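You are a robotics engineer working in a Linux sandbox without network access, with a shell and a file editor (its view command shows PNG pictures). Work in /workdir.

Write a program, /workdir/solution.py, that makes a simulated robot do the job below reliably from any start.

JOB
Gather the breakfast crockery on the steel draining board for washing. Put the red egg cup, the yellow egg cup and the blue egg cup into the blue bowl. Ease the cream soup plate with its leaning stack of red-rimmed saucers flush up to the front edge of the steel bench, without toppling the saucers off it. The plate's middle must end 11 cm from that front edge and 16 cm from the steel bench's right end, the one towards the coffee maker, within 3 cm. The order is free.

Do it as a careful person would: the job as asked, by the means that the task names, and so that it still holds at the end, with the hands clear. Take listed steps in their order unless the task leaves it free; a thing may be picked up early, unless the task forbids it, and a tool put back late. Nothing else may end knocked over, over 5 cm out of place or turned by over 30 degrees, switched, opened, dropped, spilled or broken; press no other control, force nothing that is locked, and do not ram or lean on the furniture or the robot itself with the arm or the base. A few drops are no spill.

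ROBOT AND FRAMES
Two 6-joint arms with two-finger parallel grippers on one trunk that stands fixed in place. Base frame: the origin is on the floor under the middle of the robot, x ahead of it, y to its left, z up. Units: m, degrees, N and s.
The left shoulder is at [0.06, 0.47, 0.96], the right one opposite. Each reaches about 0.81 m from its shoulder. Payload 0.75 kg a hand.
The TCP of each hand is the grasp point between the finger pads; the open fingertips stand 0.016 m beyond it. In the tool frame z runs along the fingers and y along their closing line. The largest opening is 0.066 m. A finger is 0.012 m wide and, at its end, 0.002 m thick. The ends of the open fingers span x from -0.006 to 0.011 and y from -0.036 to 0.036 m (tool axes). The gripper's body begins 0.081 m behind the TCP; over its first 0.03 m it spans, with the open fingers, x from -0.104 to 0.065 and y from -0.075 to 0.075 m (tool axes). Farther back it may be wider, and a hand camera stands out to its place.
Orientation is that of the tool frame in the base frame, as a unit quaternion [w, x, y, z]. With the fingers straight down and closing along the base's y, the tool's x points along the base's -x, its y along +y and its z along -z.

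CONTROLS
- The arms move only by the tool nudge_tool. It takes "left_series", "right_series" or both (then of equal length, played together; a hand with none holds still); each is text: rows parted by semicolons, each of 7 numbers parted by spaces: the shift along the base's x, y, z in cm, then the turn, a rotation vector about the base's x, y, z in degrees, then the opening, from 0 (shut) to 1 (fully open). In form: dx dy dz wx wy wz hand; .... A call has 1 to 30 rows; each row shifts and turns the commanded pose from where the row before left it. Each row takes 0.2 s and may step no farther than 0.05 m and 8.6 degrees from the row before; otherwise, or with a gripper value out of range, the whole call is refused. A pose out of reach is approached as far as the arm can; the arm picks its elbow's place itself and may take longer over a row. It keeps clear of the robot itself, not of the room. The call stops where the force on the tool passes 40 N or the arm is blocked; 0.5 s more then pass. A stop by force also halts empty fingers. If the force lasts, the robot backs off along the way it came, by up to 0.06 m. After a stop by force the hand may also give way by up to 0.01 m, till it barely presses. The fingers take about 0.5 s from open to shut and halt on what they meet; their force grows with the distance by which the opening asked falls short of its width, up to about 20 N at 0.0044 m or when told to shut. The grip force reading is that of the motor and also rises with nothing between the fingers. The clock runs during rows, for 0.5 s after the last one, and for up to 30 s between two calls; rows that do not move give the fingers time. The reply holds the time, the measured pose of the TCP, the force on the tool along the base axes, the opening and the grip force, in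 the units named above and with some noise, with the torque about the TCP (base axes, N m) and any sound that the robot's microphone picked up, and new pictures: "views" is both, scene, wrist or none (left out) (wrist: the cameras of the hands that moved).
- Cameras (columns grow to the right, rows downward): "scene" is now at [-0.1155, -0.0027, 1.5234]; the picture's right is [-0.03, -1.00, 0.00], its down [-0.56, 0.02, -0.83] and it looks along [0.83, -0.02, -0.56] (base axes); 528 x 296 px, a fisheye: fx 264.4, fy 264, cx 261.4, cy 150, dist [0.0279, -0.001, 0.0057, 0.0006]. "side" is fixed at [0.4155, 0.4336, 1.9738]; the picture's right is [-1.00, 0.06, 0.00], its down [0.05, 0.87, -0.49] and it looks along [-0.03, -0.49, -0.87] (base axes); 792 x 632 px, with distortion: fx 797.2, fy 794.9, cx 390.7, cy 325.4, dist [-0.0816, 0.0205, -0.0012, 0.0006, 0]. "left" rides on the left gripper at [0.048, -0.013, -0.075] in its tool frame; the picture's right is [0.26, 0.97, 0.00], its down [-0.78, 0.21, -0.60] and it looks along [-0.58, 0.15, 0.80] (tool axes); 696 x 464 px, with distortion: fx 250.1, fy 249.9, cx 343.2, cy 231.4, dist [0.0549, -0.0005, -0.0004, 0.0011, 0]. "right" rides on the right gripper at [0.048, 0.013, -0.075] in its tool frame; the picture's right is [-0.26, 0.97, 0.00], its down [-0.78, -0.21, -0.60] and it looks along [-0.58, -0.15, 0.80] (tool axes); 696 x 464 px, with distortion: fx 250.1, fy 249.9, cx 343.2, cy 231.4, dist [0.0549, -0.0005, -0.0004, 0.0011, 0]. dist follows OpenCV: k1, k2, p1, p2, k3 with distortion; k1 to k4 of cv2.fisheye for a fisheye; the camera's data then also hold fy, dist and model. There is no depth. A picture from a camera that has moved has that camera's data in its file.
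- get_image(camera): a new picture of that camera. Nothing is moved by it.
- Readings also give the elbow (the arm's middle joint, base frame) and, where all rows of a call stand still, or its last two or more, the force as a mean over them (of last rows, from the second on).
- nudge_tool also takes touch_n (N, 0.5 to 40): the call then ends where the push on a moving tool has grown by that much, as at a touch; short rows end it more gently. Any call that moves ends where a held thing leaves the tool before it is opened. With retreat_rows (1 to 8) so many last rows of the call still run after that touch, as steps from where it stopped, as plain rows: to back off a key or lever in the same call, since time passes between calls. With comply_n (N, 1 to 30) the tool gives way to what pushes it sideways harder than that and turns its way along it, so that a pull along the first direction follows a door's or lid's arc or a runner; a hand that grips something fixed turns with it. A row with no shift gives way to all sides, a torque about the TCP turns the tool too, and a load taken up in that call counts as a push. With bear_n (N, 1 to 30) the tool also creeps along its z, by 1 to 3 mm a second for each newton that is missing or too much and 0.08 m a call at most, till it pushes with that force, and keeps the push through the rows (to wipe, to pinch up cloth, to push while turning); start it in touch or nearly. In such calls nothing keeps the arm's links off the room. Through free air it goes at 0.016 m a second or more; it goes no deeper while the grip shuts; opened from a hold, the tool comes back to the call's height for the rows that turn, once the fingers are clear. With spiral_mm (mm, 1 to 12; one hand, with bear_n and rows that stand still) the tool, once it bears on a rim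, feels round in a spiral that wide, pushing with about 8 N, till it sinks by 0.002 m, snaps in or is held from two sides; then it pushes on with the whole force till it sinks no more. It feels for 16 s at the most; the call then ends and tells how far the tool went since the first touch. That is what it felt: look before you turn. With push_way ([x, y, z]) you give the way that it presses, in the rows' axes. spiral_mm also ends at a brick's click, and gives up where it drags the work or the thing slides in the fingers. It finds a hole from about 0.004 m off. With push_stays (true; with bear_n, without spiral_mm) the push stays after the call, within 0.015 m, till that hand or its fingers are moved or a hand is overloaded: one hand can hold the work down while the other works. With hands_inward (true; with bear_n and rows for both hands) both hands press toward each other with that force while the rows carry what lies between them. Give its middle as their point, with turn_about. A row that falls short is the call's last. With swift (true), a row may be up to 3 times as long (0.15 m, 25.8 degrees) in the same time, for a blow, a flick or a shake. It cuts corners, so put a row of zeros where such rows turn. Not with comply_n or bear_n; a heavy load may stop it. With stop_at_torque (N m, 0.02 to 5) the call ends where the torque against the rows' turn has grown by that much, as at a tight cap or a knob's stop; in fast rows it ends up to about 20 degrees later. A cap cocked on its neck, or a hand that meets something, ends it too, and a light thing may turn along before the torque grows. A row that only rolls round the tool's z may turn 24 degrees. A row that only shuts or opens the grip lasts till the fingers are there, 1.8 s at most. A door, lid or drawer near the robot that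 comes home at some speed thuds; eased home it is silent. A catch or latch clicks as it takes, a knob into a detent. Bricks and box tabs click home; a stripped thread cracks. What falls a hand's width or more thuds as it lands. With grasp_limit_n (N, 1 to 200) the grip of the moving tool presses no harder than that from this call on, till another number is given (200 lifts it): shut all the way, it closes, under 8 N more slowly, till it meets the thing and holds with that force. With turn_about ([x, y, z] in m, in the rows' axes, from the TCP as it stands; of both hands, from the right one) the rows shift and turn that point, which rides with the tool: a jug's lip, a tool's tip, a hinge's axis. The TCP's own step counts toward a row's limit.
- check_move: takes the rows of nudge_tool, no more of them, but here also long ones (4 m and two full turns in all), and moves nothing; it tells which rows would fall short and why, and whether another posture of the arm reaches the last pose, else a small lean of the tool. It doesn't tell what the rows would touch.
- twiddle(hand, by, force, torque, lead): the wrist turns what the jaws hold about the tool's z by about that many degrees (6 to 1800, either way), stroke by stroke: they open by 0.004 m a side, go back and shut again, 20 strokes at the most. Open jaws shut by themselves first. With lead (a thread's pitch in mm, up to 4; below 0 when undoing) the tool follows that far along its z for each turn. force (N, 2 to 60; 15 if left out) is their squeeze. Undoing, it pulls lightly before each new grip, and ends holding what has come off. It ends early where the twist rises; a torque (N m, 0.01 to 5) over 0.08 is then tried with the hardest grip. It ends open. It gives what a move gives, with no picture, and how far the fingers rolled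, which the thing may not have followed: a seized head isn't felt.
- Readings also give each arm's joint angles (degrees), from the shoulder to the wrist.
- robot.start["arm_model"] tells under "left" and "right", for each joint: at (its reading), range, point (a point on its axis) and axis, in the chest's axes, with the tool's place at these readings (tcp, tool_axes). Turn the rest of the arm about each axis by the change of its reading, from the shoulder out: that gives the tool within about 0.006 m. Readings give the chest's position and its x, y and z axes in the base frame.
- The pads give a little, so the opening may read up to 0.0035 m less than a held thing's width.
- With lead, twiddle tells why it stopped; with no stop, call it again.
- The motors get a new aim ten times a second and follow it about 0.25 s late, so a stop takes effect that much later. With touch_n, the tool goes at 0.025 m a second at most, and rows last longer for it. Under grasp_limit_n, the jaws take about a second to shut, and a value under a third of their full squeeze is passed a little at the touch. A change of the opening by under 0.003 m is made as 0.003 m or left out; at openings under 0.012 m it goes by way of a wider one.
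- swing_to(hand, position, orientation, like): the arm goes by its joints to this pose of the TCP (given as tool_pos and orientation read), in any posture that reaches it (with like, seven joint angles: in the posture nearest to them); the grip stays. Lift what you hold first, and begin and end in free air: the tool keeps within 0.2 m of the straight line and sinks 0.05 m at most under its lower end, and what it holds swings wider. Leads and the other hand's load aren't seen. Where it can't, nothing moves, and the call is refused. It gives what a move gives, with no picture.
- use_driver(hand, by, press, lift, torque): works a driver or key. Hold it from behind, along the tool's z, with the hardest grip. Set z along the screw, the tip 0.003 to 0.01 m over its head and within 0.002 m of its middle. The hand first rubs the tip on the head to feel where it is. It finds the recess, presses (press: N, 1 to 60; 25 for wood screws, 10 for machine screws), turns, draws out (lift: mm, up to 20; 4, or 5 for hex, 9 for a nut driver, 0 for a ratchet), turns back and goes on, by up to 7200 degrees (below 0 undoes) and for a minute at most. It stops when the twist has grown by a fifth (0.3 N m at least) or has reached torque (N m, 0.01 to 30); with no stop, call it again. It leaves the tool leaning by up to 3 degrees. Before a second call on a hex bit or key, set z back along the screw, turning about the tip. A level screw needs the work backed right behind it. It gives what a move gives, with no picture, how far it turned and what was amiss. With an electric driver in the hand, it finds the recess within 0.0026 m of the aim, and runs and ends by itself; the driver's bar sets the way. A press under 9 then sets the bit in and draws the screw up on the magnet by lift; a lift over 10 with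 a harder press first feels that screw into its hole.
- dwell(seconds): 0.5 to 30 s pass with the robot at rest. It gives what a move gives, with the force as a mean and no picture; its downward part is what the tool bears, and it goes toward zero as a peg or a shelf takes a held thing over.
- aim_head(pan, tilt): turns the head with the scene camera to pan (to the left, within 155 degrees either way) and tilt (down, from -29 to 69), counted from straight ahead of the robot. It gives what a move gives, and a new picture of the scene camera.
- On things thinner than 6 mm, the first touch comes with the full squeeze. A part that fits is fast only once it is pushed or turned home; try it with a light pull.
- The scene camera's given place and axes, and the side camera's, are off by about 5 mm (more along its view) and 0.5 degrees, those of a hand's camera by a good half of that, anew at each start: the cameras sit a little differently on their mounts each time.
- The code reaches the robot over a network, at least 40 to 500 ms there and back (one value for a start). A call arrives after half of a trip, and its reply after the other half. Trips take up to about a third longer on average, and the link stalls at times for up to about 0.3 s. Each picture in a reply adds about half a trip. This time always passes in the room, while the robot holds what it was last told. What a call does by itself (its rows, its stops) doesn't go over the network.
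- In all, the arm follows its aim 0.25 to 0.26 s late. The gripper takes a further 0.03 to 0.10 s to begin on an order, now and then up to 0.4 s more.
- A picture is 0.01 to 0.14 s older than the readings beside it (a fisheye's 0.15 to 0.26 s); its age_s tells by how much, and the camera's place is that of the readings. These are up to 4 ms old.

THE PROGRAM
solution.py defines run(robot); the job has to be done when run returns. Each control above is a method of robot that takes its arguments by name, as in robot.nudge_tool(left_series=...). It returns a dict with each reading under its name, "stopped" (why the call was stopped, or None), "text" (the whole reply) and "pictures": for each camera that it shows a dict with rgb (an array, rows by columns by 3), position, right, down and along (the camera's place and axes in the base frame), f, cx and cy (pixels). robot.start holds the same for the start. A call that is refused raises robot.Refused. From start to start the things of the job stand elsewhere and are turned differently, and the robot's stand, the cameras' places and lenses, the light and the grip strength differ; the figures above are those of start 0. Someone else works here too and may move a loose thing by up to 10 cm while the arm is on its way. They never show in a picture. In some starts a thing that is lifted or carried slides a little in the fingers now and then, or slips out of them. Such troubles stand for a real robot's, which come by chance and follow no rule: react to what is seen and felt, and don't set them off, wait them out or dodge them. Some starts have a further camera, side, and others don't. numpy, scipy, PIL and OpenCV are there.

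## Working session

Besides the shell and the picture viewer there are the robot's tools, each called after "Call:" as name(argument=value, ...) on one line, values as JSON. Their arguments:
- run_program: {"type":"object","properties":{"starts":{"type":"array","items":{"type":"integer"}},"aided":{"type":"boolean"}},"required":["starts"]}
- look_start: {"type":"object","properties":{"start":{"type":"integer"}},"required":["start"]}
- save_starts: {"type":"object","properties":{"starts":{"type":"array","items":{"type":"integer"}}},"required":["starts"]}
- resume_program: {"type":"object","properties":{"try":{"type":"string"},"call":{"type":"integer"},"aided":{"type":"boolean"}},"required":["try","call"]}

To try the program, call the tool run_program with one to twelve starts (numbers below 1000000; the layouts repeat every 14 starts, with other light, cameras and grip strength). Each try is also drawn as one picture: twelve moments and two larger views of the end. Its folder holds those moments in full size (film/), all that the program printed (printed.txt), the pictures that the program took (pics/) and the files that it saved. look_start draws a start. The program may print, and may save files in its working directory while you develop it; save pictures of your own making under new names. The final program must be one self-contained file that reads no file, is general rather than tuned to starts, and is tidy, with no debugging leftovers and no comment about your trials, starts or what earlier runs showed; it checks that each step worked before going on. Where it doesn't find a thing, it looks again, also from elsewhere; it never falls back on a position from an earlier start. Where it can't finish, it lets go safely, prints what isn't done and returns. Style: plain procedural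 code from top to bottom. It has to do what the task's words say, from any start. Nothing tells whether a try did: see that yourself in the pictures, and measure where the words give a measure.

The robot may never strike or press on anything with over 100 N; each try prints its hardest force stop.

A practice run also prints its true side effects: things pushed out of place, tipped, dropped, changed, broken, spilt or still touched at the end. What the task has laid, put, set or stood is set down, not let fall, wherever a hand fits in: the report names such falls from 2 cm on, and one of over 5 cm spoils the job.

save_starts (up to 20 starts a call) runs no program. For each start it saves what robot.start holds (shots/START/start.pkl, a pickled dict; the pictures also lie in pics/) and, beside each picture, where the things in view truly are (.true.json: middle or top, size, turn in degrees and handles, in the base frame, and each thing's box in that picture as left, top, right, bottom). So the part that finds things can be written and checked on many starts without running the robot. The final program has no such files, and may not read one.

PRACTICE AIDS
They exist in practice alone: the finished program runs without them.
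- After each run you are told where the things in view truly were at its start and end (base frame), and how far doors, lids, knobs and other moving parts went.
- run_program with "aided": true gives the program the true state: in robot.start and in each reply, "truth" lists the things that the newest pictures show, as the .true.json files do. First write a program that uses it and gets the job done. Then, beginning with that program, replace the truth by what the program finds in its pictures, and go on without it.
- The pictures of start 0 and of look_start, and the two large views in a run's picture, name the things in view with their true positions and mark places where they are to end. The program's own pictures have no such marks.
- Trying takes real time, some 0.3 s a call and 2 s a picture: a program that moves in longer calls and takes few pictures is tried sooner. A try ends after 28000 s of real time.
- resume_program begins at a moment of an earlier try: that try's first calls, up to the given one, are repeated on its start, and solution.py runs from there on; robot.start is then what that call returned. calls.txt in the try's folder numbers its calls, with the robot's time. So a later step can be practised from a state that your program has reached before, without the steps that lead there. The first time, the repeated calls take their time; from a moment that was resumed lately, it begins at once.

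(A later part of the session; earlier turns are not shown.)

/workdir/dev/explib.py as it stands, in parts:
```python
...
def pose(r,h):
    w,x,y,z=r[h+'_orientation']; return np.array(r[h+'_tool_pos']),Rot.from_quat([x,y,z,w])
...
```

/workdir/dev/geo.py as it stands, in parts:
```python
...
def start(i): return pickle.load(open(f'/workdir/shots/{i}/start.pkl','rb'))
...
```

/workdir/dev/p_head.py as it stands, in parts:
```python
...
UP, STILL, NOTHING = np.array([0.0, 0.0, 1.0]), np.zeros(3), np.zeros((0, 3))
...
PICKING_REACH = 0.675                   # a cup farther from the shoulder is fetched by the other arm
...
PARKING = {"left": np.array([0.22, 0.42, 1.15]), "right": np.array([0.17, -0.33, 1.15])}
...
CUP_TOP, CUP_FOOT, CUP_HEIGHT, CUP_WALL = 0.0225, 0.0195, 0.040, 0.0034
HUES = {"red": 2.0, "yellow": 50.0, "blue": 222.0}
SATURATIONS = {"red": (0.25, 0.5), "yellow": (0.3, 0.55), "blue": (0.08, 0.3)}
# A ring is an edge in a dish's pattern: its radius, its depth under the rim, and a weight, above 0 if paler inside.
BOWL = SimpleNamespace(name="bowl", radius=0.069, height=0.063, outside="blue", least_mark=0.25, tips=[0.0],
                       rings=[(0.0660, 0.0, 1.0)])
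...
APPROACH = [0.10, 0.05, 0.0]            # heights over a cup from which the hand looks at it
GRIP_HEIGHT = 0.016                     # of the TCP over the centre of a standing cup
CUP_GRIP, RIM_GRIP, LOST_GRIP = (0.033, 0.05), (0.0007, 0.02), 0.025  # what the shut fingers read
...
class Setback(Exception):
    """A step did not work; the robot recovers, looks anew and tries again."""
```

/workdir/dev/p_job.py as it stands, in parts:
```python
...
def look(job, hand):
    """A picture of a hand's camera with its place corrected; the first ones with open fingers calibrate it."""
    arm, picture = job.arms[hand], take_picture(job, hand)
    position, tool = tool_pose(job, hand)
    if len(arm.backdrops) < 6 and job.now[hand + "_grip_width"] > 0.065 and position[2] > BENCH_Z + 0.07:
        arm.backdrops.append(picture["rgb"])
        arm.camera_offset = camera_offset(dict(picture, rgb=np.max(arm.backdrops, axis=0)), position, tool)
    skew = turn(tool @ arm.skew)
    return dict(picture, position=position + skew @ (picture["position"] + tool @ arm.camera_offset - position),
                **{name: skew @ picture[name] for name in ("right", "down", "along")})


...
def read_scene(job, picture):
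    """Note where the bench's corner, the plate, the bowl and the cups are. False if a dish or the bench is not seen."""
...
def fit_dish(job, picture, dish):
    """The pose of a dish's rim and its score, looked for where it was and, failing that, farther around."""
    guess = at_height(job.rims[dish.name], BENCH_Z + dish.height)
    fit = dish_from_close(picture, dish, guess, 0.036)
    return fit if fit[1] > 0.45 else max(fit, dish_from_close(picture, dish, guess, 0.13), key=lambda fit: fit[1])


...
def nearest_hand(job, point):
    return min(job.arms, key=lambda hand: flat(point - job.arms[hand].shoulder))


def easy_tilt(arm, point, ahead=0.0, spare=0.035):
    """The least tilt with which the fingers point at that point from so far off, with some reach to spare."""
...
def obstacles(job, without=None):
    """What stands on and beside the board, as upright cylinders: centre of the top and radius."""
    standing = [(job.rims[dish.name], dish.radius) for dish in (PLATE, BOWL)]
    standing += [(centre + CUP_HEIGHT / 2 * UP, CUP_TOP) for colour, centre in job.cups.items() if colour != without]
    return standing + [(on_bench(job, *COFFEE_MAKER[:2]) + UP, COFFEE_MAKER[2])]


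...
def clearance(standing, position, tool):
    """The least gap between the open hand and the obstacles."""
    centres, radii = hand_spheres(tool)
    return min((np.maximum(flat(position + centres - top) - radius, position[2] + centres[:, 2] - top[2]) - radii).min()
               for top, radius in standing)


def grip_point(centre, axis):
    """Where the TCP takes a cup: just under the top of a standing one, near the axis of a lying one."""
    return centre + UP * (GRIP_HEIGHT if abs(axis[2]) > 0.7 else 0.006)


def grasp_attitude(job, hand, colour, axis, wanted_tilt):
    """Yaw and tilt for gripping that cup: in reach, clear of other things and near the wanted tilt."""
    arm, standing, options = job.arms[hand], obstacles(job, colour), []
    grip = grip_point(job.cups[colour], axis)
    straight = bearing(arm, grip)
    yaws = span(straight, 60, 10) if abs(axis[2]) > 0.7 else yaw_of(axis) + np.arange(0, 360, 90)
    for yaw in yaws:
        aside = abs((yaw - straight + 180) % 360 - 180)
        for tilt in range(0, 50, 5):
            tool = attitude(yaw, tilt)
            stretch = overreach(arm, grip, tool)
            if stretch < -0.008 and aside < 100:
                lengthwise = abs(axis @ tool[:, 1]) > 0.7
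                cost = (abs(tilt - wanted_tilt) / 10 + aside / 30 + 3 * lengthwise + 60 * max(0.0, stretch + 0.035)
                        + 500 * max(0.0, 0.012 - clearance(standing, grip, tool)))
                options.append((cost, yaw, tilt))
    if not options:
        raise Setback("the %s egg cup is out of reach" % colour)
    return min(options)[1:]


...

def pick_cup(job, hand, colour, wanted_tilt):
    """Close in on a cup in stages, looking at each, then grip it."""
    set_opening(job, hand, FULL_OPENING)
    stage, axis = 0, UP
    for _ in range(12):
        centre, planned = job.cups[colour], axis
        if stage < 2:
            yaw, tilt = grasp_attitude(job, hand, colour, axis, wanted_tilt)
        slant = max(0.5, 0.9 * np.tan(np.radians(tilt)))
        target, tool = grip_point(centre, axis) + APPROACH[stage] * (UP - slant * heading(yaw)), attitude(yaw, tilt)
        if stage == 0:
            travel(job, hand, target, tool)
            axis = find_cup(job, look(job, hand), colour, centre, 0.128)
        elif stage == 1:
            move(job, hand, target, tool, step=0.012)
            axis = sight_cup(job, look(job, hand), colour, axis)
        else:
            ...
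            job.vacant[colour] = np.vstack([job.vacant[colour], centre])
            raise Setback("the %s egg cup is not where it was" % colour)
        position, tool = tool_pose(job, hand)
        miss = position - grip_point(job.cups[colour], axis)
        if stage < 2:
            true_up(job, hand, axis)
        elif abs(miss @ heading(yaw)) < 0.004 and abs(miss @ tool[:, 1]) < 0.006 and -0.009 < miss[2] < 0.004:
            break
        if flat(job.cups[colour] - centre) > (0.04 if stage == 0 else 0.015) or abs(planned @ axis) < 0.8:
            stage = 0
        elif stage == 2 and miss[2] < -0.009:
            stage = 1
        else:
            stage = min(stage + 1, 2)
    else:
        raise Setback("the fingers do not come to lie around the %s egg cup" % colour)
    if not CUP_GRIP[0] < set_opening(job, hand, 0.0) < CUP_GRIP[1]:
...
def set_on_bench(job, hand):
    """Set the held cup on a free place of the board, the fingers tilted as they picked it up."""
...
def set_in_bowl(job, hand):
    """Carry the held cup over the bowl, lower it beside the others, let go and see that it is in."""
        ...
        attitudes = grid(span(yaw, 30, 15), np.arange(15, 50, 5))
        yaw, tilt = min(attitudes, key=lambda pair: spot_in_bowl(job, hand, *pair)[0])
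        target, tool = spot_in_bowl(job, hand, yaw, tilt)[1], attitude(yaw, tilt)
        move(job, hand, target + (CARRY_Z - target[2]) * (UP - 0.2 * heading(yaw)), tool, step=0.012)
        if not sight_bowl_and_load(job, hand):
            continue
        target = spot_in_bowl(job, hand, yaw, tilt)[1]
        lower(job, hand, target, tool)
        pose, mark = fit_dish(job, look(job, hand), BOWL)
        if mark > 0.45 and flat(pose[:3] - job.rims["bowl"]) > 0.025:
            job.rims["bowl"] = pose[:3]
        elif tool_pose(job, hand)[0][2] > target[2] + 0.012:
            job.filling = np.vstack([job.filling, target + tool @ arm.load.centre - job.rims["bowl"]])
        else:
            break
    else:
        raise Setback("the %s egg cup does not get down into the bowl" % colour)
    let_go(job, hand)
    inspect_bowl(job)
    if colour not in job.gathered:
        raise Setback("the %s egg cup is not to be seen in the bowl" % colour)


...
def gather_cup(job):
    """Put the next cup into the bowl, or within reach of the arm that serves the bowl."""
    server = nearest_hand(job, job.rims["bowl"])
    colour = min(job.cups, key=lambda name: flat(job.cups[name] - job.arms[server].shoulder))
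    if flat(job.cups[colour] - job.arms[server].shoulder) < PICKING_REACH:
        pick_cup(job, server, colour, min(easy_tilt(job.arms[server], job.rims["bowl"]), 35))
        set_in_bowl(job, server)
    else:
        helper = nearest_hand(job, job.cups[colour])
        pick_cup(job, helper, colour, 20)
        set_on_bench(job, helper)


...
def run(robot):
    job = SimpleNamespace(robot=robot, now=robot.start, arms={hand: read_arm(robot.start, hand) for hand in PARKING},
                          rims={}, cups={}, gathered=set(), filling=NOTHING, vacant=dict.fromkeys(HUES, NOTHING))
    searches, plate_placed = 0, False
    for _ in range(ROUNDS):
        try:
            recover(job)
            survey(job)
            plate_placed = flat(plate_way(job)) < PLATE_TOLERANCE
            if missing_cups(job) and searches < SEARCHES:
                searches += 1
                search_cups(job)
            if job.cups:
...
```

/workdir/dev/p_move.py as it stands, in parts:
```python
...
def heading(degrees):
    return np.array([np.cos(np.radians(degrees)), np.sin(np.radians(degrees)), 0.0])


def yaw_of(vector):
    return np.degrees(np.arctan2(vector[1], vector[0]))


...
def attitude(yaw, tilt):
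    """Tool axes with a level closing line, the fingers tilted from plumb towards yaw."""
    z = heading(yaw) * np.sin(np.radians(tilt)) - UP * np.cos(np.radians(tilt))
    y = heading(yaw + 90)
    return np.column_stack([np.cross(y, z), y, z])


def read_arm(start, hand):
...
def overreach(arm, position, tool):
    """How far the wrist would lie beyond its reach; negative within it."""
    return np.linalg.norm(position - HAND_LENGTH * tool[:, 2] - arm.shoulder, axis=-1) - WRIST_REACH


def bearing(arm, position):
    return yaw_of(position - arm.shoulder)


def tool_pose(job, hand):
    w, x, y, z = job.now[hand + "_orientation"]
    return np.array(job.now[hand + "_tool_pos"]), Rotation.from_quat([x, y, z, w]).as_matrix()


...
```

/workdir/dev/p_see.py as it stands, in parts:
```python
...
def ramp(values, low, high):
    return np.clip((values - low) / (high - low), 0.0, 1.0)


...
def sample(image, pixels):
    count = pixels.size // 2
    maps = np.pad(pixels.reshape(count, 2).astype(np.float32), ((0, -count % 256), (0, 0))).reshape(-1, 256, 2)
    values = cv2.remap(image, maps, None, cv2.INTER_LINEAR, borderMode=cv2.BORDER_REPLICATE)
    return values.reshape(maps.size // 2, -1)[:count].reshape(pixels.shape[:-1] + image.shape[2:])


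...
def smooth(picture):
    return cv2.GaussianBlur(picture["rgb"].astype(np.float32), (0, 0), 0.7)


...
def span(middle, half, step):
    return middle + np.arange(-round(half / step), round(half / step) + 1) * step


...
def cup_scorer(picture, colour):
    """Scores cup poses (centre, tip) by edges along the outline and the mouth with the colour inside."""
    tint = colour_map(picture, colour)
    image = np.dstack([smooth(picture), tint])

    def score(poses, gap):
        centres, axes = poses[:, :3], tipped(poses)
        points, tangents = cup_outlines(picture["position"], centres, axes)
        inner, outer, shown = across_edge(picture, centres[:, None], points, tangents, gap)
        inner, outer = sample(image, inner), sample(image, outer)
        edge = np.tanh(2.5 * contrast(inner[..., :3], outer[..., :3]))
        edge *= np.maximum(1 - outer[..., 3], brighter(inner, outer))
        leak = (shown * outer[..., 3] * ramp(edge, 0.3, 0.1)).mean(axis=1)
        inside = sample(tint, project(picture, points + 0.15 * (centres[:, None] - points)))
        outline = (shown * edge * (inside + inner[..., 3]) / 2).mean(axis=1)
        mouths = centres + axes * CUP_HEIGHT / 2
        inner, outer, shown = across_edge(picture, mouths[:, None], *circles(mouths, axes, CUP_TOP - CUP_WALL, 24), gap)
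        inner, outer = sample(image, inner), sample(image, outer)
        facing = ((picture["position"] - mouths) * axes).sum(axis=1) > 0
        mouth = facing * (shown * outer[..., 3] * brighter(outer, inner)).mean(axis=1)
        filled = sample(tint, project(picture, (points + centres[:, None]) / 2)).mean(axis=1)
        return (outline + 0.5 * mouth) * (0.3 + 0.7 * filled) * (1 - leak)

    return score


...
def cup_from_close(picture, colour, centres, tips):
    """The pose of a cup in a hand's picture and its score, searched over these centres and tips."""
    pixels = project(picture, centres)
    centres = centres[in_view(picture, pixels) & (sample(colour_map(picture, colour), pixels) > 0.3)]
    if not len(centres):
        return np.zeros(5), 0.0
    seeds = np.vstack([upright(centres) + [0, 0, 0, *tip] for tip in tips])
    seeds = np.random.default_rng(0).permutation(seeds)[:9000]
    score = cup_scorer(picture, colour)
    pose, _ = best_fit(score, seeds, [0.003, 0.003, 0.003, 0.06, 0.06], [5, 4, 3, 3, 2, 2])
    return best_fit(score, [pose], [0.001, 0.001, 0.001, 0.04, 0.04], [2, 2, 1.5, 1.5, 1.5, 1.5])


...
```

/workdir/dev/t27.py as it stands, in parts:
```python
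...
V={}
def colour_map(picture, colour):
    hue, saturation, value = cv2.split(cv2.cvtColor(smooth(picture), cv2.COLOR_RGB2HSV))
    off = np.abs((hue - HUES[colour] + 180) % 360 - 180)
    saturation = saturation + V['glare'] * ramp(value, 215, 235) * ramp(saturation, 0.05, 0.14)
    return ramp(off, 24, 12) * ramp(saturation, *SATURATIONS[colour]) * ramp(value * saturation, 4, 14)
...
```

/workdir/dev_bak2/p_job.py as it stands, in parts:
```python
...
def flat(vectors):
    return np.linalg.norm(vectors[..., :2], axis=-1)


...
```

```bash
cd /workdir/dev && cp -r /workdir/dev /workdir/dev_bak4 2>/dev/null; cat hook.py; echo ------; cat hook_drop.py; echo -----; cat mk.sh c.sh b.sh v.sh; ls /workdir /workdir/runs | tail -40
```

```text
# ---- development hooks
import pickle as _pk
np.set_printoptions(precision=0, suppress=True, linewidth=200)
_LOG = []; _T = {}; _V = open('verbose.txt', 'w')
def _say(*a): print(*a, file=_V, flush=True)
def _r(v): return (np.asarray(v, float) * 1000).round().astype(int)
def take_picture(job, camera):
    r = job.robot.get_image(camera=camera); p = r['pictures'][camera]
    _T['t'] = r.get('truth') or []; _T['n'] = len(_LOG)
    _LOG.append(dict(cam=camera, pic=p, truth=_T['t'], fits=[], now={k: v for k, v in job.now.items() if k not in ('truth', 'pictures', 'arm_model')}))
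    _say('  look', _T['n'], camera, ' '.join('%s%s%s' % (t['name'][:3], _r(t['centre']), '/%d' % t['tilt'] if t.get('tilt') else '') for t in _T['t'] if t['name'] in ('egg cup', 'bowl', 'soup plate', 'saucer') ))
    return p
_look = look
def look(job, hand):
    o = job.arms[hand].camera_offset; p = _look(job, hand); _LOG[-1]['pic'] = p; _LOG[-1]['skew'] = job.arms[hand].skew
    if o is not job.arms[hand].camera_offset: _say('    camera', hand, _r(job.arms[hand].camera_offset), 'skew', np.degrees(job.arms[hand].skew))
    return p
def _near(name, c):
    ts = [np.array(t['centre']) for t in _T['t'] if t['name'] == name]
    return _r(c - min(ts, key=lambda t: np.linalg.norm(t - c))) if ts else ''
_cfc = cup_from_close
def cup_from_close(picture, colour, centres, tips):
    x, m = _cfc(picture, colour, centres, tips)
    _LOG[-1]['fits'].append(('cup', colour, x, m))
    _say('    cup', colour, _r(x[:3]), np.degrees(x[3:]), '%.2f' % m, 'err', _near('egg cup', x[:3])); return x, m
_fd = fit_dish
def fit_dish(job, picture, dish):
    x, m = _fd(job, picture, dish)
    _LOG[-1]['fits'].append(('dish', dish.name, x, m))
    _say('    dish', dish.name, _r(x[:3]), np.degrees(x[3:]), '%.2f' % m, 'err', _near('bowl' if dish is BOWL else 'soup plate', x[:3] - UP * dish.height / 2)); return x, m
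_pib = patches_in_bowl
def patches_in_bowl(picture, colour, rim):
    P = _pib(picture, colour, rim); _LOG[-1]['fits'].append(('cloud', colour, P + rim, 0))
    if len(P): _say('    patch', colour, len(P), _r(P.mean(axis=0)[:2]))
    return P
_cfa = cup_from_afar
def cup_from_afar(picture, colour, places):
    x, m = _cfa(picture, colour, places); _T[colour] = round(float(m), 2); return x, m
_rs = read_scene
def read_scene(job, picture):
    ok = _rs(job, picture)
    _say('  scene', ok, _r(job.corner[:2]) if hasattr(job, 'corner') else None, {k: list(map(int, _r(v[:2]))) for k, v in {**job.rims, **job.cups}.items()}, [_T.get(c) for c in HUES], job.gathered, 'way', _r(plate_way(job)[:2]) if ok else ''); return ok
_st = stride
def stride(job, hand, position, tool, step):
    ok = _st(job, hand, position, tool, step); p, R = tool_pose(job, hand)
    _say('  %s t%.0f to' % (hand[0], job.now['time']), _r(position), 'tilt%.0f' % np.degrees(np.arccos(-tool[2, 2])), 'err', _r(p - position), 'F%.0f' % np.linalg.norm(job.now[hand + '_contact_force']), 'w%.1f' % (1000 * job.now[hand + '_grip_width']), job.now['stopped'] or '', job.now.get('sound') or '')
    if _T.get('spy') and hand == 'right' and job.arms[hand].opening == 0 and not job.arms[hand].load: look(job, hand)
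    if job.now['stopped']: print('STOP', hand, job.now['time'], job.now['stopped'])
    return ok
_lw = lower
def lower(job, hand, position, tool):
    _lw(job, hand, position, tool); arm = job.arms[hand]
    extra = '' if not arm.load else 'cup from rim %s aside %.0f' % (_r(position + tool @ arm.load.centre - job.rims['bowl']), (yaw_of(tool[:, 1]) - 90 - bearing(arm, position) + 180) % 360 - 180)
    _say('  lowered t%.0f' % job.now['time'], _r(position), 'err', _r(tool_pose(job, hand)[0] - position), extra)
def _wrap(name):
    f = globals()[name]
    def g(*a, **k):
        _say(name, *[x for x in a[1:] if isinstance(x, (str, int))])
        try: return f(*a, **k)
        except Setback as e: _say('  !!', e); raise
    globals()[name] = g
for _n in ('pick_cup', 'set_in_bowl', 'set_on_bench', 'slide_plate', 'let_go', 'search_cups'): _wrap(_n)
_run = run
def run(robot):
    if robot.start['time'] > 1:
        robot.start['pictures'] = {h: robot.get_image(camera=h)['pictures'][h] for h in PARKING}
    try: _run(robot)
    finally: _pk.dump(_LOG, open('log.pkl', 'wb'))
ROUNDS = 10
------

# ---- fault injection (practice only)
_send = send_rows; _F = {'done': set(), 'n': {}, 'rng': None}
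def send_rows(job, hand, rows):
    arm = job.arms[hand]
    if _F['rng'] is None: _F['rng'] = np.random.default_rng(int(job.robot.start['pictures']['scene']['rgb'].sum()))
    if arm.load and arm.load.colour not in _F['done'] and len(rows) > 2:
        c = arm.load.colour
        if c not in _F['n']: _F['n'][c] = _F['rng'].choice([0, 1, 1, 1, 1])
        if _F['n'][c] == 0:
            _F['done'].add(c); k = _F['rng'].integers(0, len(rows))
            text = ';'.join(' '.join('%.4f' % v for v in [*100 * s, *w, 0.76 if i >= k else 0]) for i, (s, w) in enumerate(rows))
            job.now = job.robot.nudge_tool(**{hand + '_series': text}, views='none')
            _say('  DROP', c, k, len(rows), _r(tool_pose(job, hand)[0]))
            return _send(job, hand, [(STILL, STILL)] * 6)
        _F['n'][c] -= 1
    return _send(job, hand, rows)
ROUNDS = 16
-----
#!/bin/bash
cd /workdir/dev; cat p_head.py p_move.py p_see.py p_job.py "$@" > ../solution.py; python -m pyflakes ../solution.py 2>/dev/null; python -c "compile(open('../solution.py').read(),'s','exec')"; wc -l ../solution.py
#!/bin/bash
# condensed log, lines a..b
sed -n "$2,$3p" /workdir/runs/$1/verbose.txt | grep -v 'to \[ 220  420\|to \[ 170 -330' | sed 's/sa\?u\[[^]]*\]\(\/[0-9]*\)\?//g;s/sou\[[^]]*\]//;s/  */ /g;s/\[ /[/g' | cut -c1-170
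#!/bin/bash
# bowl part: placements and inspections
awk '/^slide_plate/{exit} 1' /workdir/runs/$1/verbose.txt | awk '/^  look/{l=$0} /patch/{if(l!="")print l; l=""; print; next} /cup from rim|!!/{print}' | sed 's/sa\?u\[[^]]*\]\(\/[0-9]*\)\?//g;s/sou\[[^]]*\]//;s/  */ /g;s/\[ /[/g' | awk '/^ patch/{printf "%s",$0; next} {printf "\n%s",$0}' | cut -c1-190; echo
#!/bin/bash
# plate part of a verbose log
awk '/^slide_plate/{p=1} p' /workdir/runs/$1/verbose.txt | grep -v 'to \[ 220  420\|to \[ 170 -330' | sed 's/egg\[[^]]*\]\(\/[0-9]*\)\?//g;s/bow\[[^]]*\]//;s/  */ /g' | awk '/^ look/{printf "%s",$0; next} {print}' | cut -c1-150
015_start18
015_start7
015_start8
015_start9
016_start100
016_start101
016_start102
016_start103
016_start104
016_start105
016_start106
016_start107
016_start108
016_start109
016_start110
016_start111
017_start20
017_start21
017_start22
017_start23
017_start24
017_start25
017_start26
017_start27
018_start112
018_start113
018_start114
018_start115
018_start116
018_start117
018_start118
018_start119
018_start120
018_start121
018_start122
018_start123
019_start117
019_start118
019_start120
019_start122
```

```bash
cd /workdir/dev && python - <<'EOF'
import re
def sub(path, old, new):
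    s = open(path).read()
    assert s.count(old) == 1, (path, old, s.count(old))
    open(path, 'w').write(s.replace(old, new))

# 1 glare
sub('p_head.py', '''SATURATIONS = {"red": (0.25, 0.5), "yellow": (0.3, 0.55), "blue": (0.08, 0.3)}
''', '''SATURATIONS = {"red": (0.25, 0.5), "yellow": (0.3, 0.55), "blue": (0.08, 0.3)}
GLARE = 0.35                            # the saturation that a cup's glaze loses where it is overexposed
''')
sub('p_see.py', '''def colour_map(picture, colour):
    """From 0 to 1, how much each pixel has the colour of that egg cup."""
    hue, saturation, value = cv2.split(cv2.cvtColor(smooth(picture), cv2.COLOR_RGB2HSV))
''', '''def colour_map(picture, colour, glare=0.0):
    """From 0 to 1, how much each pixel has the colour of that egg cup."""
    hue, saturation, value = cv2.split(cv2.cvtColor(smooth(picture), cv2.COLOR_RGB2HSV))
    saturation = saturation + glare * ramp(value, 215, 235) * ramp(saturation, 0.05, 0.14)
''')
sub('p_see.py', '''    tint = colour_map(picture, colour)
    image = np.dstack''', '''    tint = colour_map(picture, colour, GLARE)
    image = np.dstack''')
sub('p_see.py', "(sample(colour_map(picture, colour), pixels) > 0.3)]", "(sample(colour_map(picture, colour, GLARE), pixels) > 0.3)]")

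# 2 no look from inside the bowl
sub('p_job.py', '''        pose, mark = fit_dish(job, look(job, hand), BOWL)
        if mark > 0.45 and flat(pose[:3] - job.rims["bowl"]) > 0.025:
            job.rims["bowl"] = pose[:3]
        elif tool_pose(job, hand)[0][2] > target[2] + 0.012:
            job.filling = np.vstack([job.filling, target + tool @ arm.load.centre - job.rims["bowl"]])
        else:
            break
''', '''        if tool_pose(job, hand)[0][2] < target[2] + 0.012:
            break
        job.filling = np.vstack([job.filling, target + tool @ arm.load.centre - job.rims["bowl"]])
''')

# 3 order of the cups
sub('p_head.py', '''GRIP_HEIGHT = 0.016 ''', '''SWERVES = [0, 0, 35, -35]               # from the straight approach to a cup, by the number of failed picks
GRIP_HEIGHT = 0.016 ''')
sub('p_job.py', '''def grasp_attitude(job, hand, colour, axis, wanted_tilt):
    """Yaw and tilt for gripping that cup: in reach, clear of other things and near the wanted tilt."""
    arm, standing, options = job.arms[hand], obstacles(job, colour), []
    grip = grip_point(job.cups[colour], axis)
    straight = bearing(arm, grip)
    yaws = span(straight, 60, 10) if abs(axis[2]) > 0.7 else yaw_of(axis) + np.arange(0, 360, 90)
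    for yaw in yaws:
        aside = abs((yaw - straight + 180) % 360 - 180)
        for tilt in range(0, 50, 5):
            tool = attitude(yaw, tilt)
            stretch = overreach(arm, grip, tool)
            if stretch < -0.008 and aside < 100:
                lengthwise = abs(axis @ tool[:, 1]) > 0.7
                cost = (abs(tilt - wanted_tilt) / 10 + aside / 30 + 3 * lengthwise + 60 * max(0.0, stretch + 0.035)
                        + 500 * max(0.0, 0.012 - clearance(standing, grip, tool)))
                options.append((cost, yaw, tilt))
    if not options:
        raise Setback("the %s egg cup is out of reach" % colour)
    return min(options)[1:]
''', '''def serves_bowl(job, hand, colour):
    """Whether that hand can take that cup straight to the bowl."""
    return (hand == nearest_hand(job, job.rims["bowl"])
            and flat(job.cups[colour] - job.arms[hand].shoulder) < PICKING_REACH)


def best_grasp(job, hand, colour, axis):
    """Cost, yaw and tilt of the best grasp on that cup: in reach, clear of other things and fit for setting it down."""
    arm, standing, options = job.arms[hand], obstacles(job, colour), [(np.inf, 0, 0)]
    grip = grip_point(job.cups[colour], axis)
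    straight, swerve = bearing(arm, grip), SWERVES[job.failures[colour] % len(SWERVES)]
    wanted_tilt = min(easy_tilt(arm, job.rims["bowl"]), 35) if serves_bowl(job, hand, colour) else 20
    yaws = span(straight, 60, 10) if abs(axis[2]) > 0.7 else yaw_of(axis) + np.arange(0, 360, 90)
    for yaw in yaws:
        aside = (yaw - straight + 180) % 360 - 180
        for tilt in range(0, 50, 5):
            tool = attitude(yaw, tilt)
            stretch = overreach(arm, grip, tool)
            if stretch < -0.008 and abs(aside) < 100:
                awkward = abs(tilt - wanted_tilt) / 10 + abs(aside - swerve) / 30 + 3 * (abs(axis @ tool[:, 1]) > 0.7)
                tight = 60 * max(0.0, stretch + 0.035) + 500 * max(0.0, 0.012 - clearance(standing, grip, tool))
                options.append((awkward + tight, yaw, tilt))
    return min(options)


def next_pick(job):
    """The hand and the cup to go for next: easy to get at, near the arm that serves the bowl and not yet failed."""
    shoulder, options = job.arms[nearest_hand(job, job.rims["bowl"])].shoulder, []
    for colour, centre in job.cups.items():
        for hand in job.arms:
            cost = best_grasp(job, hand, colour, UP)[0] + 4 * (not serves_bowl(job, hand, colour))
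            options.append((cost + 10 * flat(centre - shoulder) + 2 * job.failures[colour], hand, colour))
    return min(options)[1:]
''')
sub('p_job.py', "def pick_cup(job, hand, colour, wanted_tilt):", "def pick_cup(job, hand, colour):")
sub('p_job.py', '''            yaw, tilt = grasp_attitude(job, hand, colour, axis, wanted_tilt)
''', '''            cost, yaw, tilt = best_grasp(job, hand, colour, axis)
            if np.isinf(cost):
                raise Setback("the %s egg cup is out of reach" % colour)
''')
sub('p_job.py', '''        position, tool = tool_pose(job, hand)
        miss = position - grip_point(job.cups[colour], axis)
''', '''        shift = flat(job.cups[colour] - centre)
        if shift > 0.04 and job.failures[colour] < 2:
            raise Setback("the %s egg cup has changed its place" % colour)
        position, tool = tool_pose(job, hand)
        miss = position - grip_point(job.cups[colour], axis)
''')
sub('p_job.py', "        if flat(job.cups[colour] - centre) > (0.04 if stage == 0 else 0.015) or abs", "        if shift > (0.04 if stage == 0 else 0.015) or abs")
sub('p_job.py', '''    """Put the next cup into the bowl, or within reach of the arm that serves the bowl."""
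    server = nearest_hand(job, job.rims["bowl"])
    colour = min(job.cups, key=lambda name: flat(job.cups[name] - job.arms[server].shoulder))
    if flat(job.cups[colour] - job.arms[server].shoulder) < PICKING_REACH:
        pick_cup(job, server, colour, min(easy_tilt(job.arms[server], job.rims["bowl"]), 35))
        set_in_bowl(job, server)
    else:
        helper = nearest_hand(job, job.cups[colour])
        pick_cup(job, helper, colour, 20)
        set_on_bench(job, helper)
''', '''    """Put the next cup into the bowl, or within easy reach of the arm that serves the bowl."""
    hand, colour = next_pick(job)
    set_down = set_in_bowl if serves_bowl(job, hand, colour) else set_on_bench
    try:
        pick_cup(job, hand, colour)
    except Setback:
        job.failures[colour] += 1
        raise
    set_down(job, hand)
''')
sub('p_job.py', '''                          rims={}, cups={}, gathered=set(), filling=NOTHING, vacant=dict.fromkeys(HUES, NOTHING))
''', '''                          rims={}, cups={}, gathered=set(), filling=NOTHING,
                          vacant=dict.fromkeys(HUES, NOTHING), failures=dict.fromkeys(HUES, 0))
''')
sub('hook.py', "ROUNDS = 10", "")
EOF
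./mk.sh hook.py; awk 'length>120{print FILENAME": "FNR}' p_*.py; ls /workdir/shots | tr '\n' ' '; sed -n 1,40p t27.py; cat geo.py | head -40
```

```text
1143 ../solution.py
0 1 10 11 12 13 14 15 16 17 18 19 2 20 21 22 23 24 25 26 27 28 29 3 30 31 32 33 34 35 36 37 38 39 4 5 6 7 8 9 import sys,pickle,time,glob
exec(''.join(open('/workdir/dev/'+f).read() for f in ['p_head.py','p_move.py','p_see.py','p_job.py']))
from multiprocessing import Pool
cv2.setNumThreads(1)
V={}
def colour_map(picture, colour):
    hue, saturation, value = cv2.split(cv2.cvtColor(smooth(picture), cv2.COLOR_RGB2HSV))
    off = np.abs((hue - HUES[colour] + 180) % 360 - 180)
    saturation = saturation + V['glare'] * ramp(value, 215, 235) * ramp(saturation, 0.05, 0.14)
    return ramp(off, 24, 12) * ramp(saturation, *SATURATIONS[colour]) * ramp(value * saturation, 4, 14)
def work(f):
    L=pickle.load(open(f,'rb')); out=[]
    for k,l in enumerate(L):
        cl={x[1]:len(x[2]) for x in l['fits'] if x[0]=='cloud'}
        if not cl: continue
        rim=[x for x in l['fits'] if x[0]=='dish'][0][2][:3]; r=np.random.default_rng(k); cast=r.uniform(0.92,1.08,3)
        for gain in (1.0,1.4,0.6):
            p=dict(l['pic'])
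            if gain!=1: p['rgb']=np.minimum(p['rgb']*gain*cast,244).astype(np.uint8)
            for glare in (0,0.35):
                V['glare']=glare
                x,m=dish_from_close(p,BOWL,at_height(rim+[0.004,-0.003,0],0.963),0.036)
                out.append((gain,glare,1000*flat(x[:3]-rim),m,[(cl.get(c,0),len(patches_in_bowl(p,c,rim))) for c in HUES]))
    return out
if __name__=='__main__':
    R=sum(Pool(2).map(work,sorted(glob.glob('/workdir/runs/01[69]_*/log.pkl'))),[])
    for gain in (1.0,1.4,0.6):
        for glare in (0,0.35):
            r=[x for x in R if x[:2]==(gain,glare)]; A=np.array([x[4] for x in r]); d=np.array([x[2:4] for x in r]); o='bowl off>4 %d/%d minmark %.2f'%((d[:,0]>4).sum(),len(d),d[:,1].min())
            for j,c in enumerate(HUES):
                a=A[:,j]; pr=a[:,0]>0; q=a[pr,1]/a[pr,0]; o+=' | %s false %d/%d ratio %.2f-%.2f'%(c,(a[~pr,1]>0).sum(),(~pr).sum(),q.min(),q.max())
            print(gain,glare,o)
import numpy as np, cv2, pickle, json, glob
def axes(p): return np.array([p['right'],p['down'],p['along']],float)
def project(p, P):
    P=np.asarray(P,float); q=(P-np.asarray(p['position']))@axes(p).T
    d=p['dist']; z=np.maximum(q[...,2],1e-6); x=q[...,0]/z; y=q[...,1]/z
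    if p['model']=='fisheye':
        r=np.hypot(q[...,0],q[...,1])+1e-12; t=np.arctan2(r,q[...,2]); t2=t*t
        s=t*(1+t2*(d[0]+t2*(d[1]+t2*(d[2]+t2*d[3]))))/r
        u,v=q[...,0]*s,q[...,1]*s
    else:
        r2=x*x+y*y; s=1+r2*(d[0]+r2*(d[1]+r2*d[4]))
        u=x*s+2*d[2]*x*y+d[3]*(r2+2*x*x); v=y*s+d[2]*(r2+2*y*y)+2*d[3]*x*y
    return np.stack([p['f']*u+p['cx'],p['fy']*v+p['cy']],-1)
def rays(p, uv):
    uv=np.asarray(uv,float).reshape(-1,1,2); K=np.array([[p['f'],0,p['cx']],[0,p['fy'],p['cy']],[0,0,1]])
    d=np.asarray(p['dist'],float)
    n=(cv2.fisheye.undistortPoints(uv,K,d) if p['model']=='fisheye' else cv2.undistortPoints(uv,K,d)).reshape(-1,2)
    r=np.c_[n,np.ones(len(n))]@axes(p)
    return r/np.linalg.norm(r,axis=1,keepdims=True)
def on_plane(p,uv,z,ax=2):
    r=rays(p,uv); c=np.asarray(p['position']); return c+r*((z-c[ax])/r[:,ax])[:,None]
def tri(*obs):
    A=np.zeros((3,3)); b=np.zeros(3)
    for p,uv in obs:
        r=rays(p,uv)[0]; M=np.eye(3)-np.outer(r,r); A+=M; b+=M@np.asarray(p['position'])
    return np.linalg.solve(A,b)
def start(i): return pickle.load(open(f'/workdir/shots/{i}/start.pkl','rb'))
def loadpic(f):
    p=json.load(open(f[:-4]+'.json')); p['rgb']=cv2.imread(f)[...,::-1].copy()
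    for k in ('position','right','down','along','dist'): p[k]=np.array(p[k],float)
    return p
def topview(p,x0,x1,y0,y1,z,res):
    X,Y=np.meshgrid(np.arange(x1,x0,-res),np.arange(y1,y0,-res),indexing='ij')
    uv=project(p,np.stack([X,Y,X*0+z],-1)).astype(np.float32)
    return cv2.remap(p['rgb'],uv[...,0],uv[...,1],cv2.INTER_CUBIC)
def truth(i):
    th={}
    for f in glob.glob(f'/workdir/shots/{i}/pics/*.true.json'):
        for t in json.load(open(f))['things']: th[(t['name'],tuple(t.get('centre',t.get('top'))))]=t
    return list(th.values())
```

```bash
cd /workdir/dev && cat > t31.py <<'EOF'
import sys,pickle,time,glob
exec(''.join(open('/workdir/dev/'+f).read() for f in ['p_head.py','p_move.py','p_see.py','p_job.py']))
from multiprocessing import Pool
cv2.setNumThreads(1)
def work(f):
    L=pickle.load(open(f,'rb')); n=int(f.split('start')[1].split('/')[0])
    st=pickle.load(open('/workdir/shots/%d/start.pkl'%(n%14),'rb'))
    job = SimpleNamespace(robot=None, now=st, arms={hand: read_arm(st, hand) for hand in PARKING}, rims={}, cups={}, gathered=set(), filling=NOTHING, vacant=dict.fromkeys(HUES, NOTHING), failures=dict.fromkeys(HUES, 0))
    p=[l['pic'] for l in L if l['cam']=='scene'][0]
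    ok=read_scene(job,p); o='%s %s'%(f.split('/')[3],ok)
    server=nearest_hand(job,job.rims['bowl']); o+=' srv '+server[0]
    while job.cups:
        old=min(job.cups,key=lambda c:flat(job.cups[c]-job.arms[server].shoulder))
        h,c=next_pick(job); cost,yaw,tilt=best_grasp(job,h,c,UP)
        o+=' | %s %s%s d%.0f c%.1f t%d clr%.0f%s'%(h[0],c[0],'' if serves_bowl(job,h,c) else ' RELAY',1000*flat(job.cups[c]-job.arms[server].shoulder),cost,tilt,1000*clearance(obstacles(job,c),grip_point(job.cups[c],UP),attitude(yaw,tilt)),'' if old==c else ' (old %s)'%old[0])
        job.cups.pop(c)
    return o
if __name__=='__main__':
    for o in Pool(2).map(work,sorted(glob.glob('/workdir/runs/01[4567]_*/log.pkl'))): print(o)
EOF
time python t31.py
```

```text
014_start0 True srv l | l r d547 c0.0 t35 clr53 | l y d658 c0.0 t35 clr29 | r b RELAY d816 c0.0 t20 clr47
014_start1 True srv l | l r d566 c0.0 t35 clr21 | l y d615 c0.0 t35 clr64 | r b RELAY d808 c0.0 t20 clr32
014_start10 True srv l | l r d584 c0.0 t35 clr34 | l y d587 c0.0 t35 clr72 | r b RELAY d688 c0.0 t20 clr57
014_start12 True srv l | l r d462 c0.0 t35 clr108 | l y d605 c0.0 t35 clr30 | l b d644 c0.0 t35 clr74
014_start3 True srv l | l r d435 c0.0 t25 clr57 | l y d489 c0.0 t25 clr95 | l b d617 c0.0 t25 clr54
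014_start5 True srv l | l r d536 c0.0 t35 clr35 | l y d594 c0.0 t35 clr83 | r b RELAY d786 c0.0 t20 clr56
015_start11 True srv l | l r d448 c0.0 t15 clr79 | l y d663 c2.0 t35 clr23 | r b RELAY d770 c0.0 t20 clr45
015_start13 True srv l | l r d414 c0.0 t30 clr58 | l y d506 c0.0 t30 clr106 | l b d660 c0.5 t35 clr74
015_start14 True srv l | l r d544 c0.0 t35 clr48 | l y d654 c0.0 t35 clr24 | r b RELAY d812 c0.0 t20 clr51
015_start18 True srv l | l r d596 c0.0 t35 clr31 | l y d604 c0.0 t35 clr109 | r b RELAY d811 c0.0 t20 clr39
015_start7 True srv l | l r d442 c0.0 t15 clr33 | l y d628 c1.0 t25 clr16 | l b d664 c2.1 t35 clr59
015_start8 True srv l | l r d400 c0.0 t15 clr32 | l y d464 c0.0 t15 clr27 | l b d575 c0.0 t15 clr31
015_start9 True srv l | l r d432 c0.0 t15 clr70 | l y d588 c0.0 t15 clr32 | l b d639 c1.5 t30 clr66
016_start100 True srv l | l y d550 c0.3 t25 clr15 | l r d552 c0.0 t25 clr47 | r b RELAY d760 c0.0 t20 clr40
016_start101 True srv l | l r d437 c0.0 t25 clr56 | l y d489 c0.0 t25 clr93 | l b d616 c0.0 t25 clr52
016_start102 True srv l | l r d596 c0.0 t35 clr29 | l y d601 c0.0 t35 clr108 | r b RELAY d804 c0.0 t20 clr40
016_start103 True srv l | l r d534 c0.0 t35 clr38 | l y d593 c0.0 t35 clr88 | r b RELAY d788 c0.0 t20 clr57
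016_start104 True srv l | l r d580 c0.0 t35 clr44 | l y d645 c0.0 t35 clr45 | r b RELAY d726 c0.0 t20 clr54
016_start105 True srv l | l r d434 c0.0 t15 clr34 | l y d621 c1.0 t25 clr15 | l b d657 c2.0 t35 clr59
016_start106 True srv l | l r d403 c0.0 t15 clr31 | l y d467 c0.0 t15 clr34 | l b d581 c0.0 t15 clr36
016_start107 True srv l | l r d422 c0.0 t15 clr63 | l y d577 c0.0 t15 clr26 | l b d627 c1.0 t25 clr57
016_start108 True srv l | l y d590 c0.0 t35 clr59 | l r d591 c0.0 t35 clr38 | r b RELAY d690 c0.0 t20 clr60
016_start109 True srv l | l r d447 c0.0 t15 clr83 | l y d667 c2.3 t35 clr24 | r b RELAY d776 c0.0 t20 clr44
016_start110 True srv l | l r d446 c0.0 t35 clr106 | l y d588 c0.0 t35 clr28 | l b d626 c0.0 t35 clr70
016_start111 True srv l | l r d407 c0.0 t30 clr59 | l y d500 c0.0 t30 clr108 | l b d654 c0.5 t35 clr72
017_start20 True srv l | l r d585 c0.0 t35 clr43 | l y d651 c0.0 t35 clr44 | r b RELAY d729 c0.0 t20 clr51
017_start21 True srv l | l r d442 c0.0 t15 clr35 | l y d628 c1.1 t25 clr18 | l b d665 c2.2 t35 clr62
017_start22 True srv l | l r d410 c0.0 t15 clr31 | l y d473 c0.0 t15 clr31 | l b d585 c0.0 t15 clr34
017_start23 True srv l | l r d413 c0.0 t15 clr65 | l y d567 c0.0 t15 clr26 | l b d618 c1.0 t20 clr56
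017_start24 True srv l | l y d598 c0.0 t35 clr66 | l r d603 c0.0 t35 clr38 | r b RELAY d698 c0.0 t20 clr65
017_start25 True srv l | l r d452 c0.0 t15 clr75 | l y d665 c2.2 t35 clr21 | r b RELAY d771 c0.0 t20 clr45
017_start26 True srv l | l r d459 c0.0 t35 clr107 | l y d602 c0.0 t35 clr30 | l b d639 c0.0 t35 clr72
017_start27 True srv l | l r d415 c0.0 t30 clr60 | l y d509 c0.0 t30 clr112 | l b d664 c0.6 t35 clr80
real	0m27.679s
user	0m42.734s
sys	0m7.442s
```

```bash
cd /workdir/dev && cat > t32.py <<'EOF'
import sys,pickle,time,glob
exec(''.join(open('/workdir/dev/'+f).read() for f in ['p_head.py','p_move.py','p_see.py','p_job.py']))
from multiprocessing import Pool
cv2.setNumThreads(1)
def work(f):
    L=pickle.load(open(f,'rb')); n=int(f.split('start')[1].split('/')[0])
    st=pickle.load(open('/workdir/shots/%d/start.pkl'%(n%14),'rb'))
    job = SimpleNamespace(robot=None, now=st, arms={hand: read_arm(st, hand) for hand in PARKING}, rims={}, cups={}, gathered=set(), filling=NOTHING, vacant=dict.fromkeys(HUES, NOTHING), failures=dict.fromkeys(HUES, 0))
    p=[l['pic'] for l in L if l['cam']=='scene'][0]
    ok=read_scene(job,p); cups0=dict(job.cups); r=np.random.default_rng(n); out=[]
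    while len(out)<14:
        job.cups=dict(cups0); job.failures=dict.fromkeys(HUES,0)
        c=next_pick(job)[1] if r.random()<0.7 else r.choice(list(HUES))
        q=job.cups[c]+r.uniform(0.05,0.1)*heading(r.uniform(0,360))
        if min(flat(q-t)-rad for t,rad in obstacles(job,c))<CUP_TOP+0.005 or (q-job.corner)@heading(job.yaw)<0.03 or (q-job.corner)@heading(job.yaw+90)>0.45: continue
        job.cups[c]=q; job.failures[c]=1; worst=(1,'');seq=''
        while job.cups:
            h,c=next_pick(job); cost,yaw,tilt=best_grasp(job,h,c,UP)
            cl=clearance(obstacles(job,c),grip_point(job.cups[c],UP),attitude(yaw,tilt)) if np.isfinite(cost) else -1
            s='%s %s%s c%.1f t%d clr%.0f | '%(h[0],c[0],'' if serves_bowl(job,h,c) else ' RELAY',cost,tilt,1000*cl); seq+=s
            worst=min(worst,(cl,s)); job.cups.pop(c)
        out.append((worst[0],n,seq))
    return out
if __name__=='__main__':
    R=sum(Pool(2).map(work,sorted(glob.glob('/workdir/runs/016_*/log.pkl'))),[])
    R.sort(); print(len(R),[sum(x[0]<t for x in R) for t in (-0.005,0,0.005,0.01)])
    for x in R[:14]: print(x[1],x[2])
EOF
time python t32.py
```

```text
168 [np.int64(0), np.int64(0), np.int64(0), np.int64(2)]
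105 l r c0.0 t15 clr34 | l y c4.0 t20 clr7 | l b c2.0 t35 clr13 | 
105 l y c1.0 t25 clr15 | l b c2.0 t35 clr59 | l r c3.7 t15 clr9 | 
104 l y c0.0 t35 clr30 | r b RELAY c0.0 t20 clr54 | l r c3.2 t35 clr10 | 
108 l r c2.1 t35 clr10 | l y c0.0 t35 clr98 | r b RELAY c0.0 t20 clr60 | 
102 l y c0.0 t35 clr108 | r b RELAY c0.0 t20 clr40 | l r c4.1 t40 clr11 | 
111 l y c0.6 t30 clr11 | l r c0.0 t30 clr92 | l b c0.5 t35 clr72 | 
106 l b c0.0 t15 clr36 | l y c1.3 t15 clr13 | l r c0.6 t15 clr12 | 
107 l r c0.0 t15 clr63 | l y c0.6 t15 clr12 | l b c0.0 t15 clr77 | 
103 l r c0.0 t35 clr38 | l y c0.0 t35 clr88 | r b RELAY c0.2 t20 clr12 | 
111 l y c0.5 t30 clr12 | l r c0.0 t30 clr154 | l b c0.5 t35 clr72 | 
106 l y c0.7 t15 clr12 | l b c0.0 t15 clr36 | l r c0.0 t15 clr12 | 
105 l y c1.0 t25 clr15 | l r c0.7 t15 clr12 | l b c2.0 t35 clr59 | 
102 l y c0.1 t35 clr12 | l r c0.0 t35 clr100 | r b RELAY c0.0 t20 clr40 | 
100 l y c0.3 t25 clr15 | l r c0.0 t25 clr47 | r b RELAY c0.7 t20 clr12 | 
real	0m30.526s
user	0m53.180s
sys	0m2.381s
```

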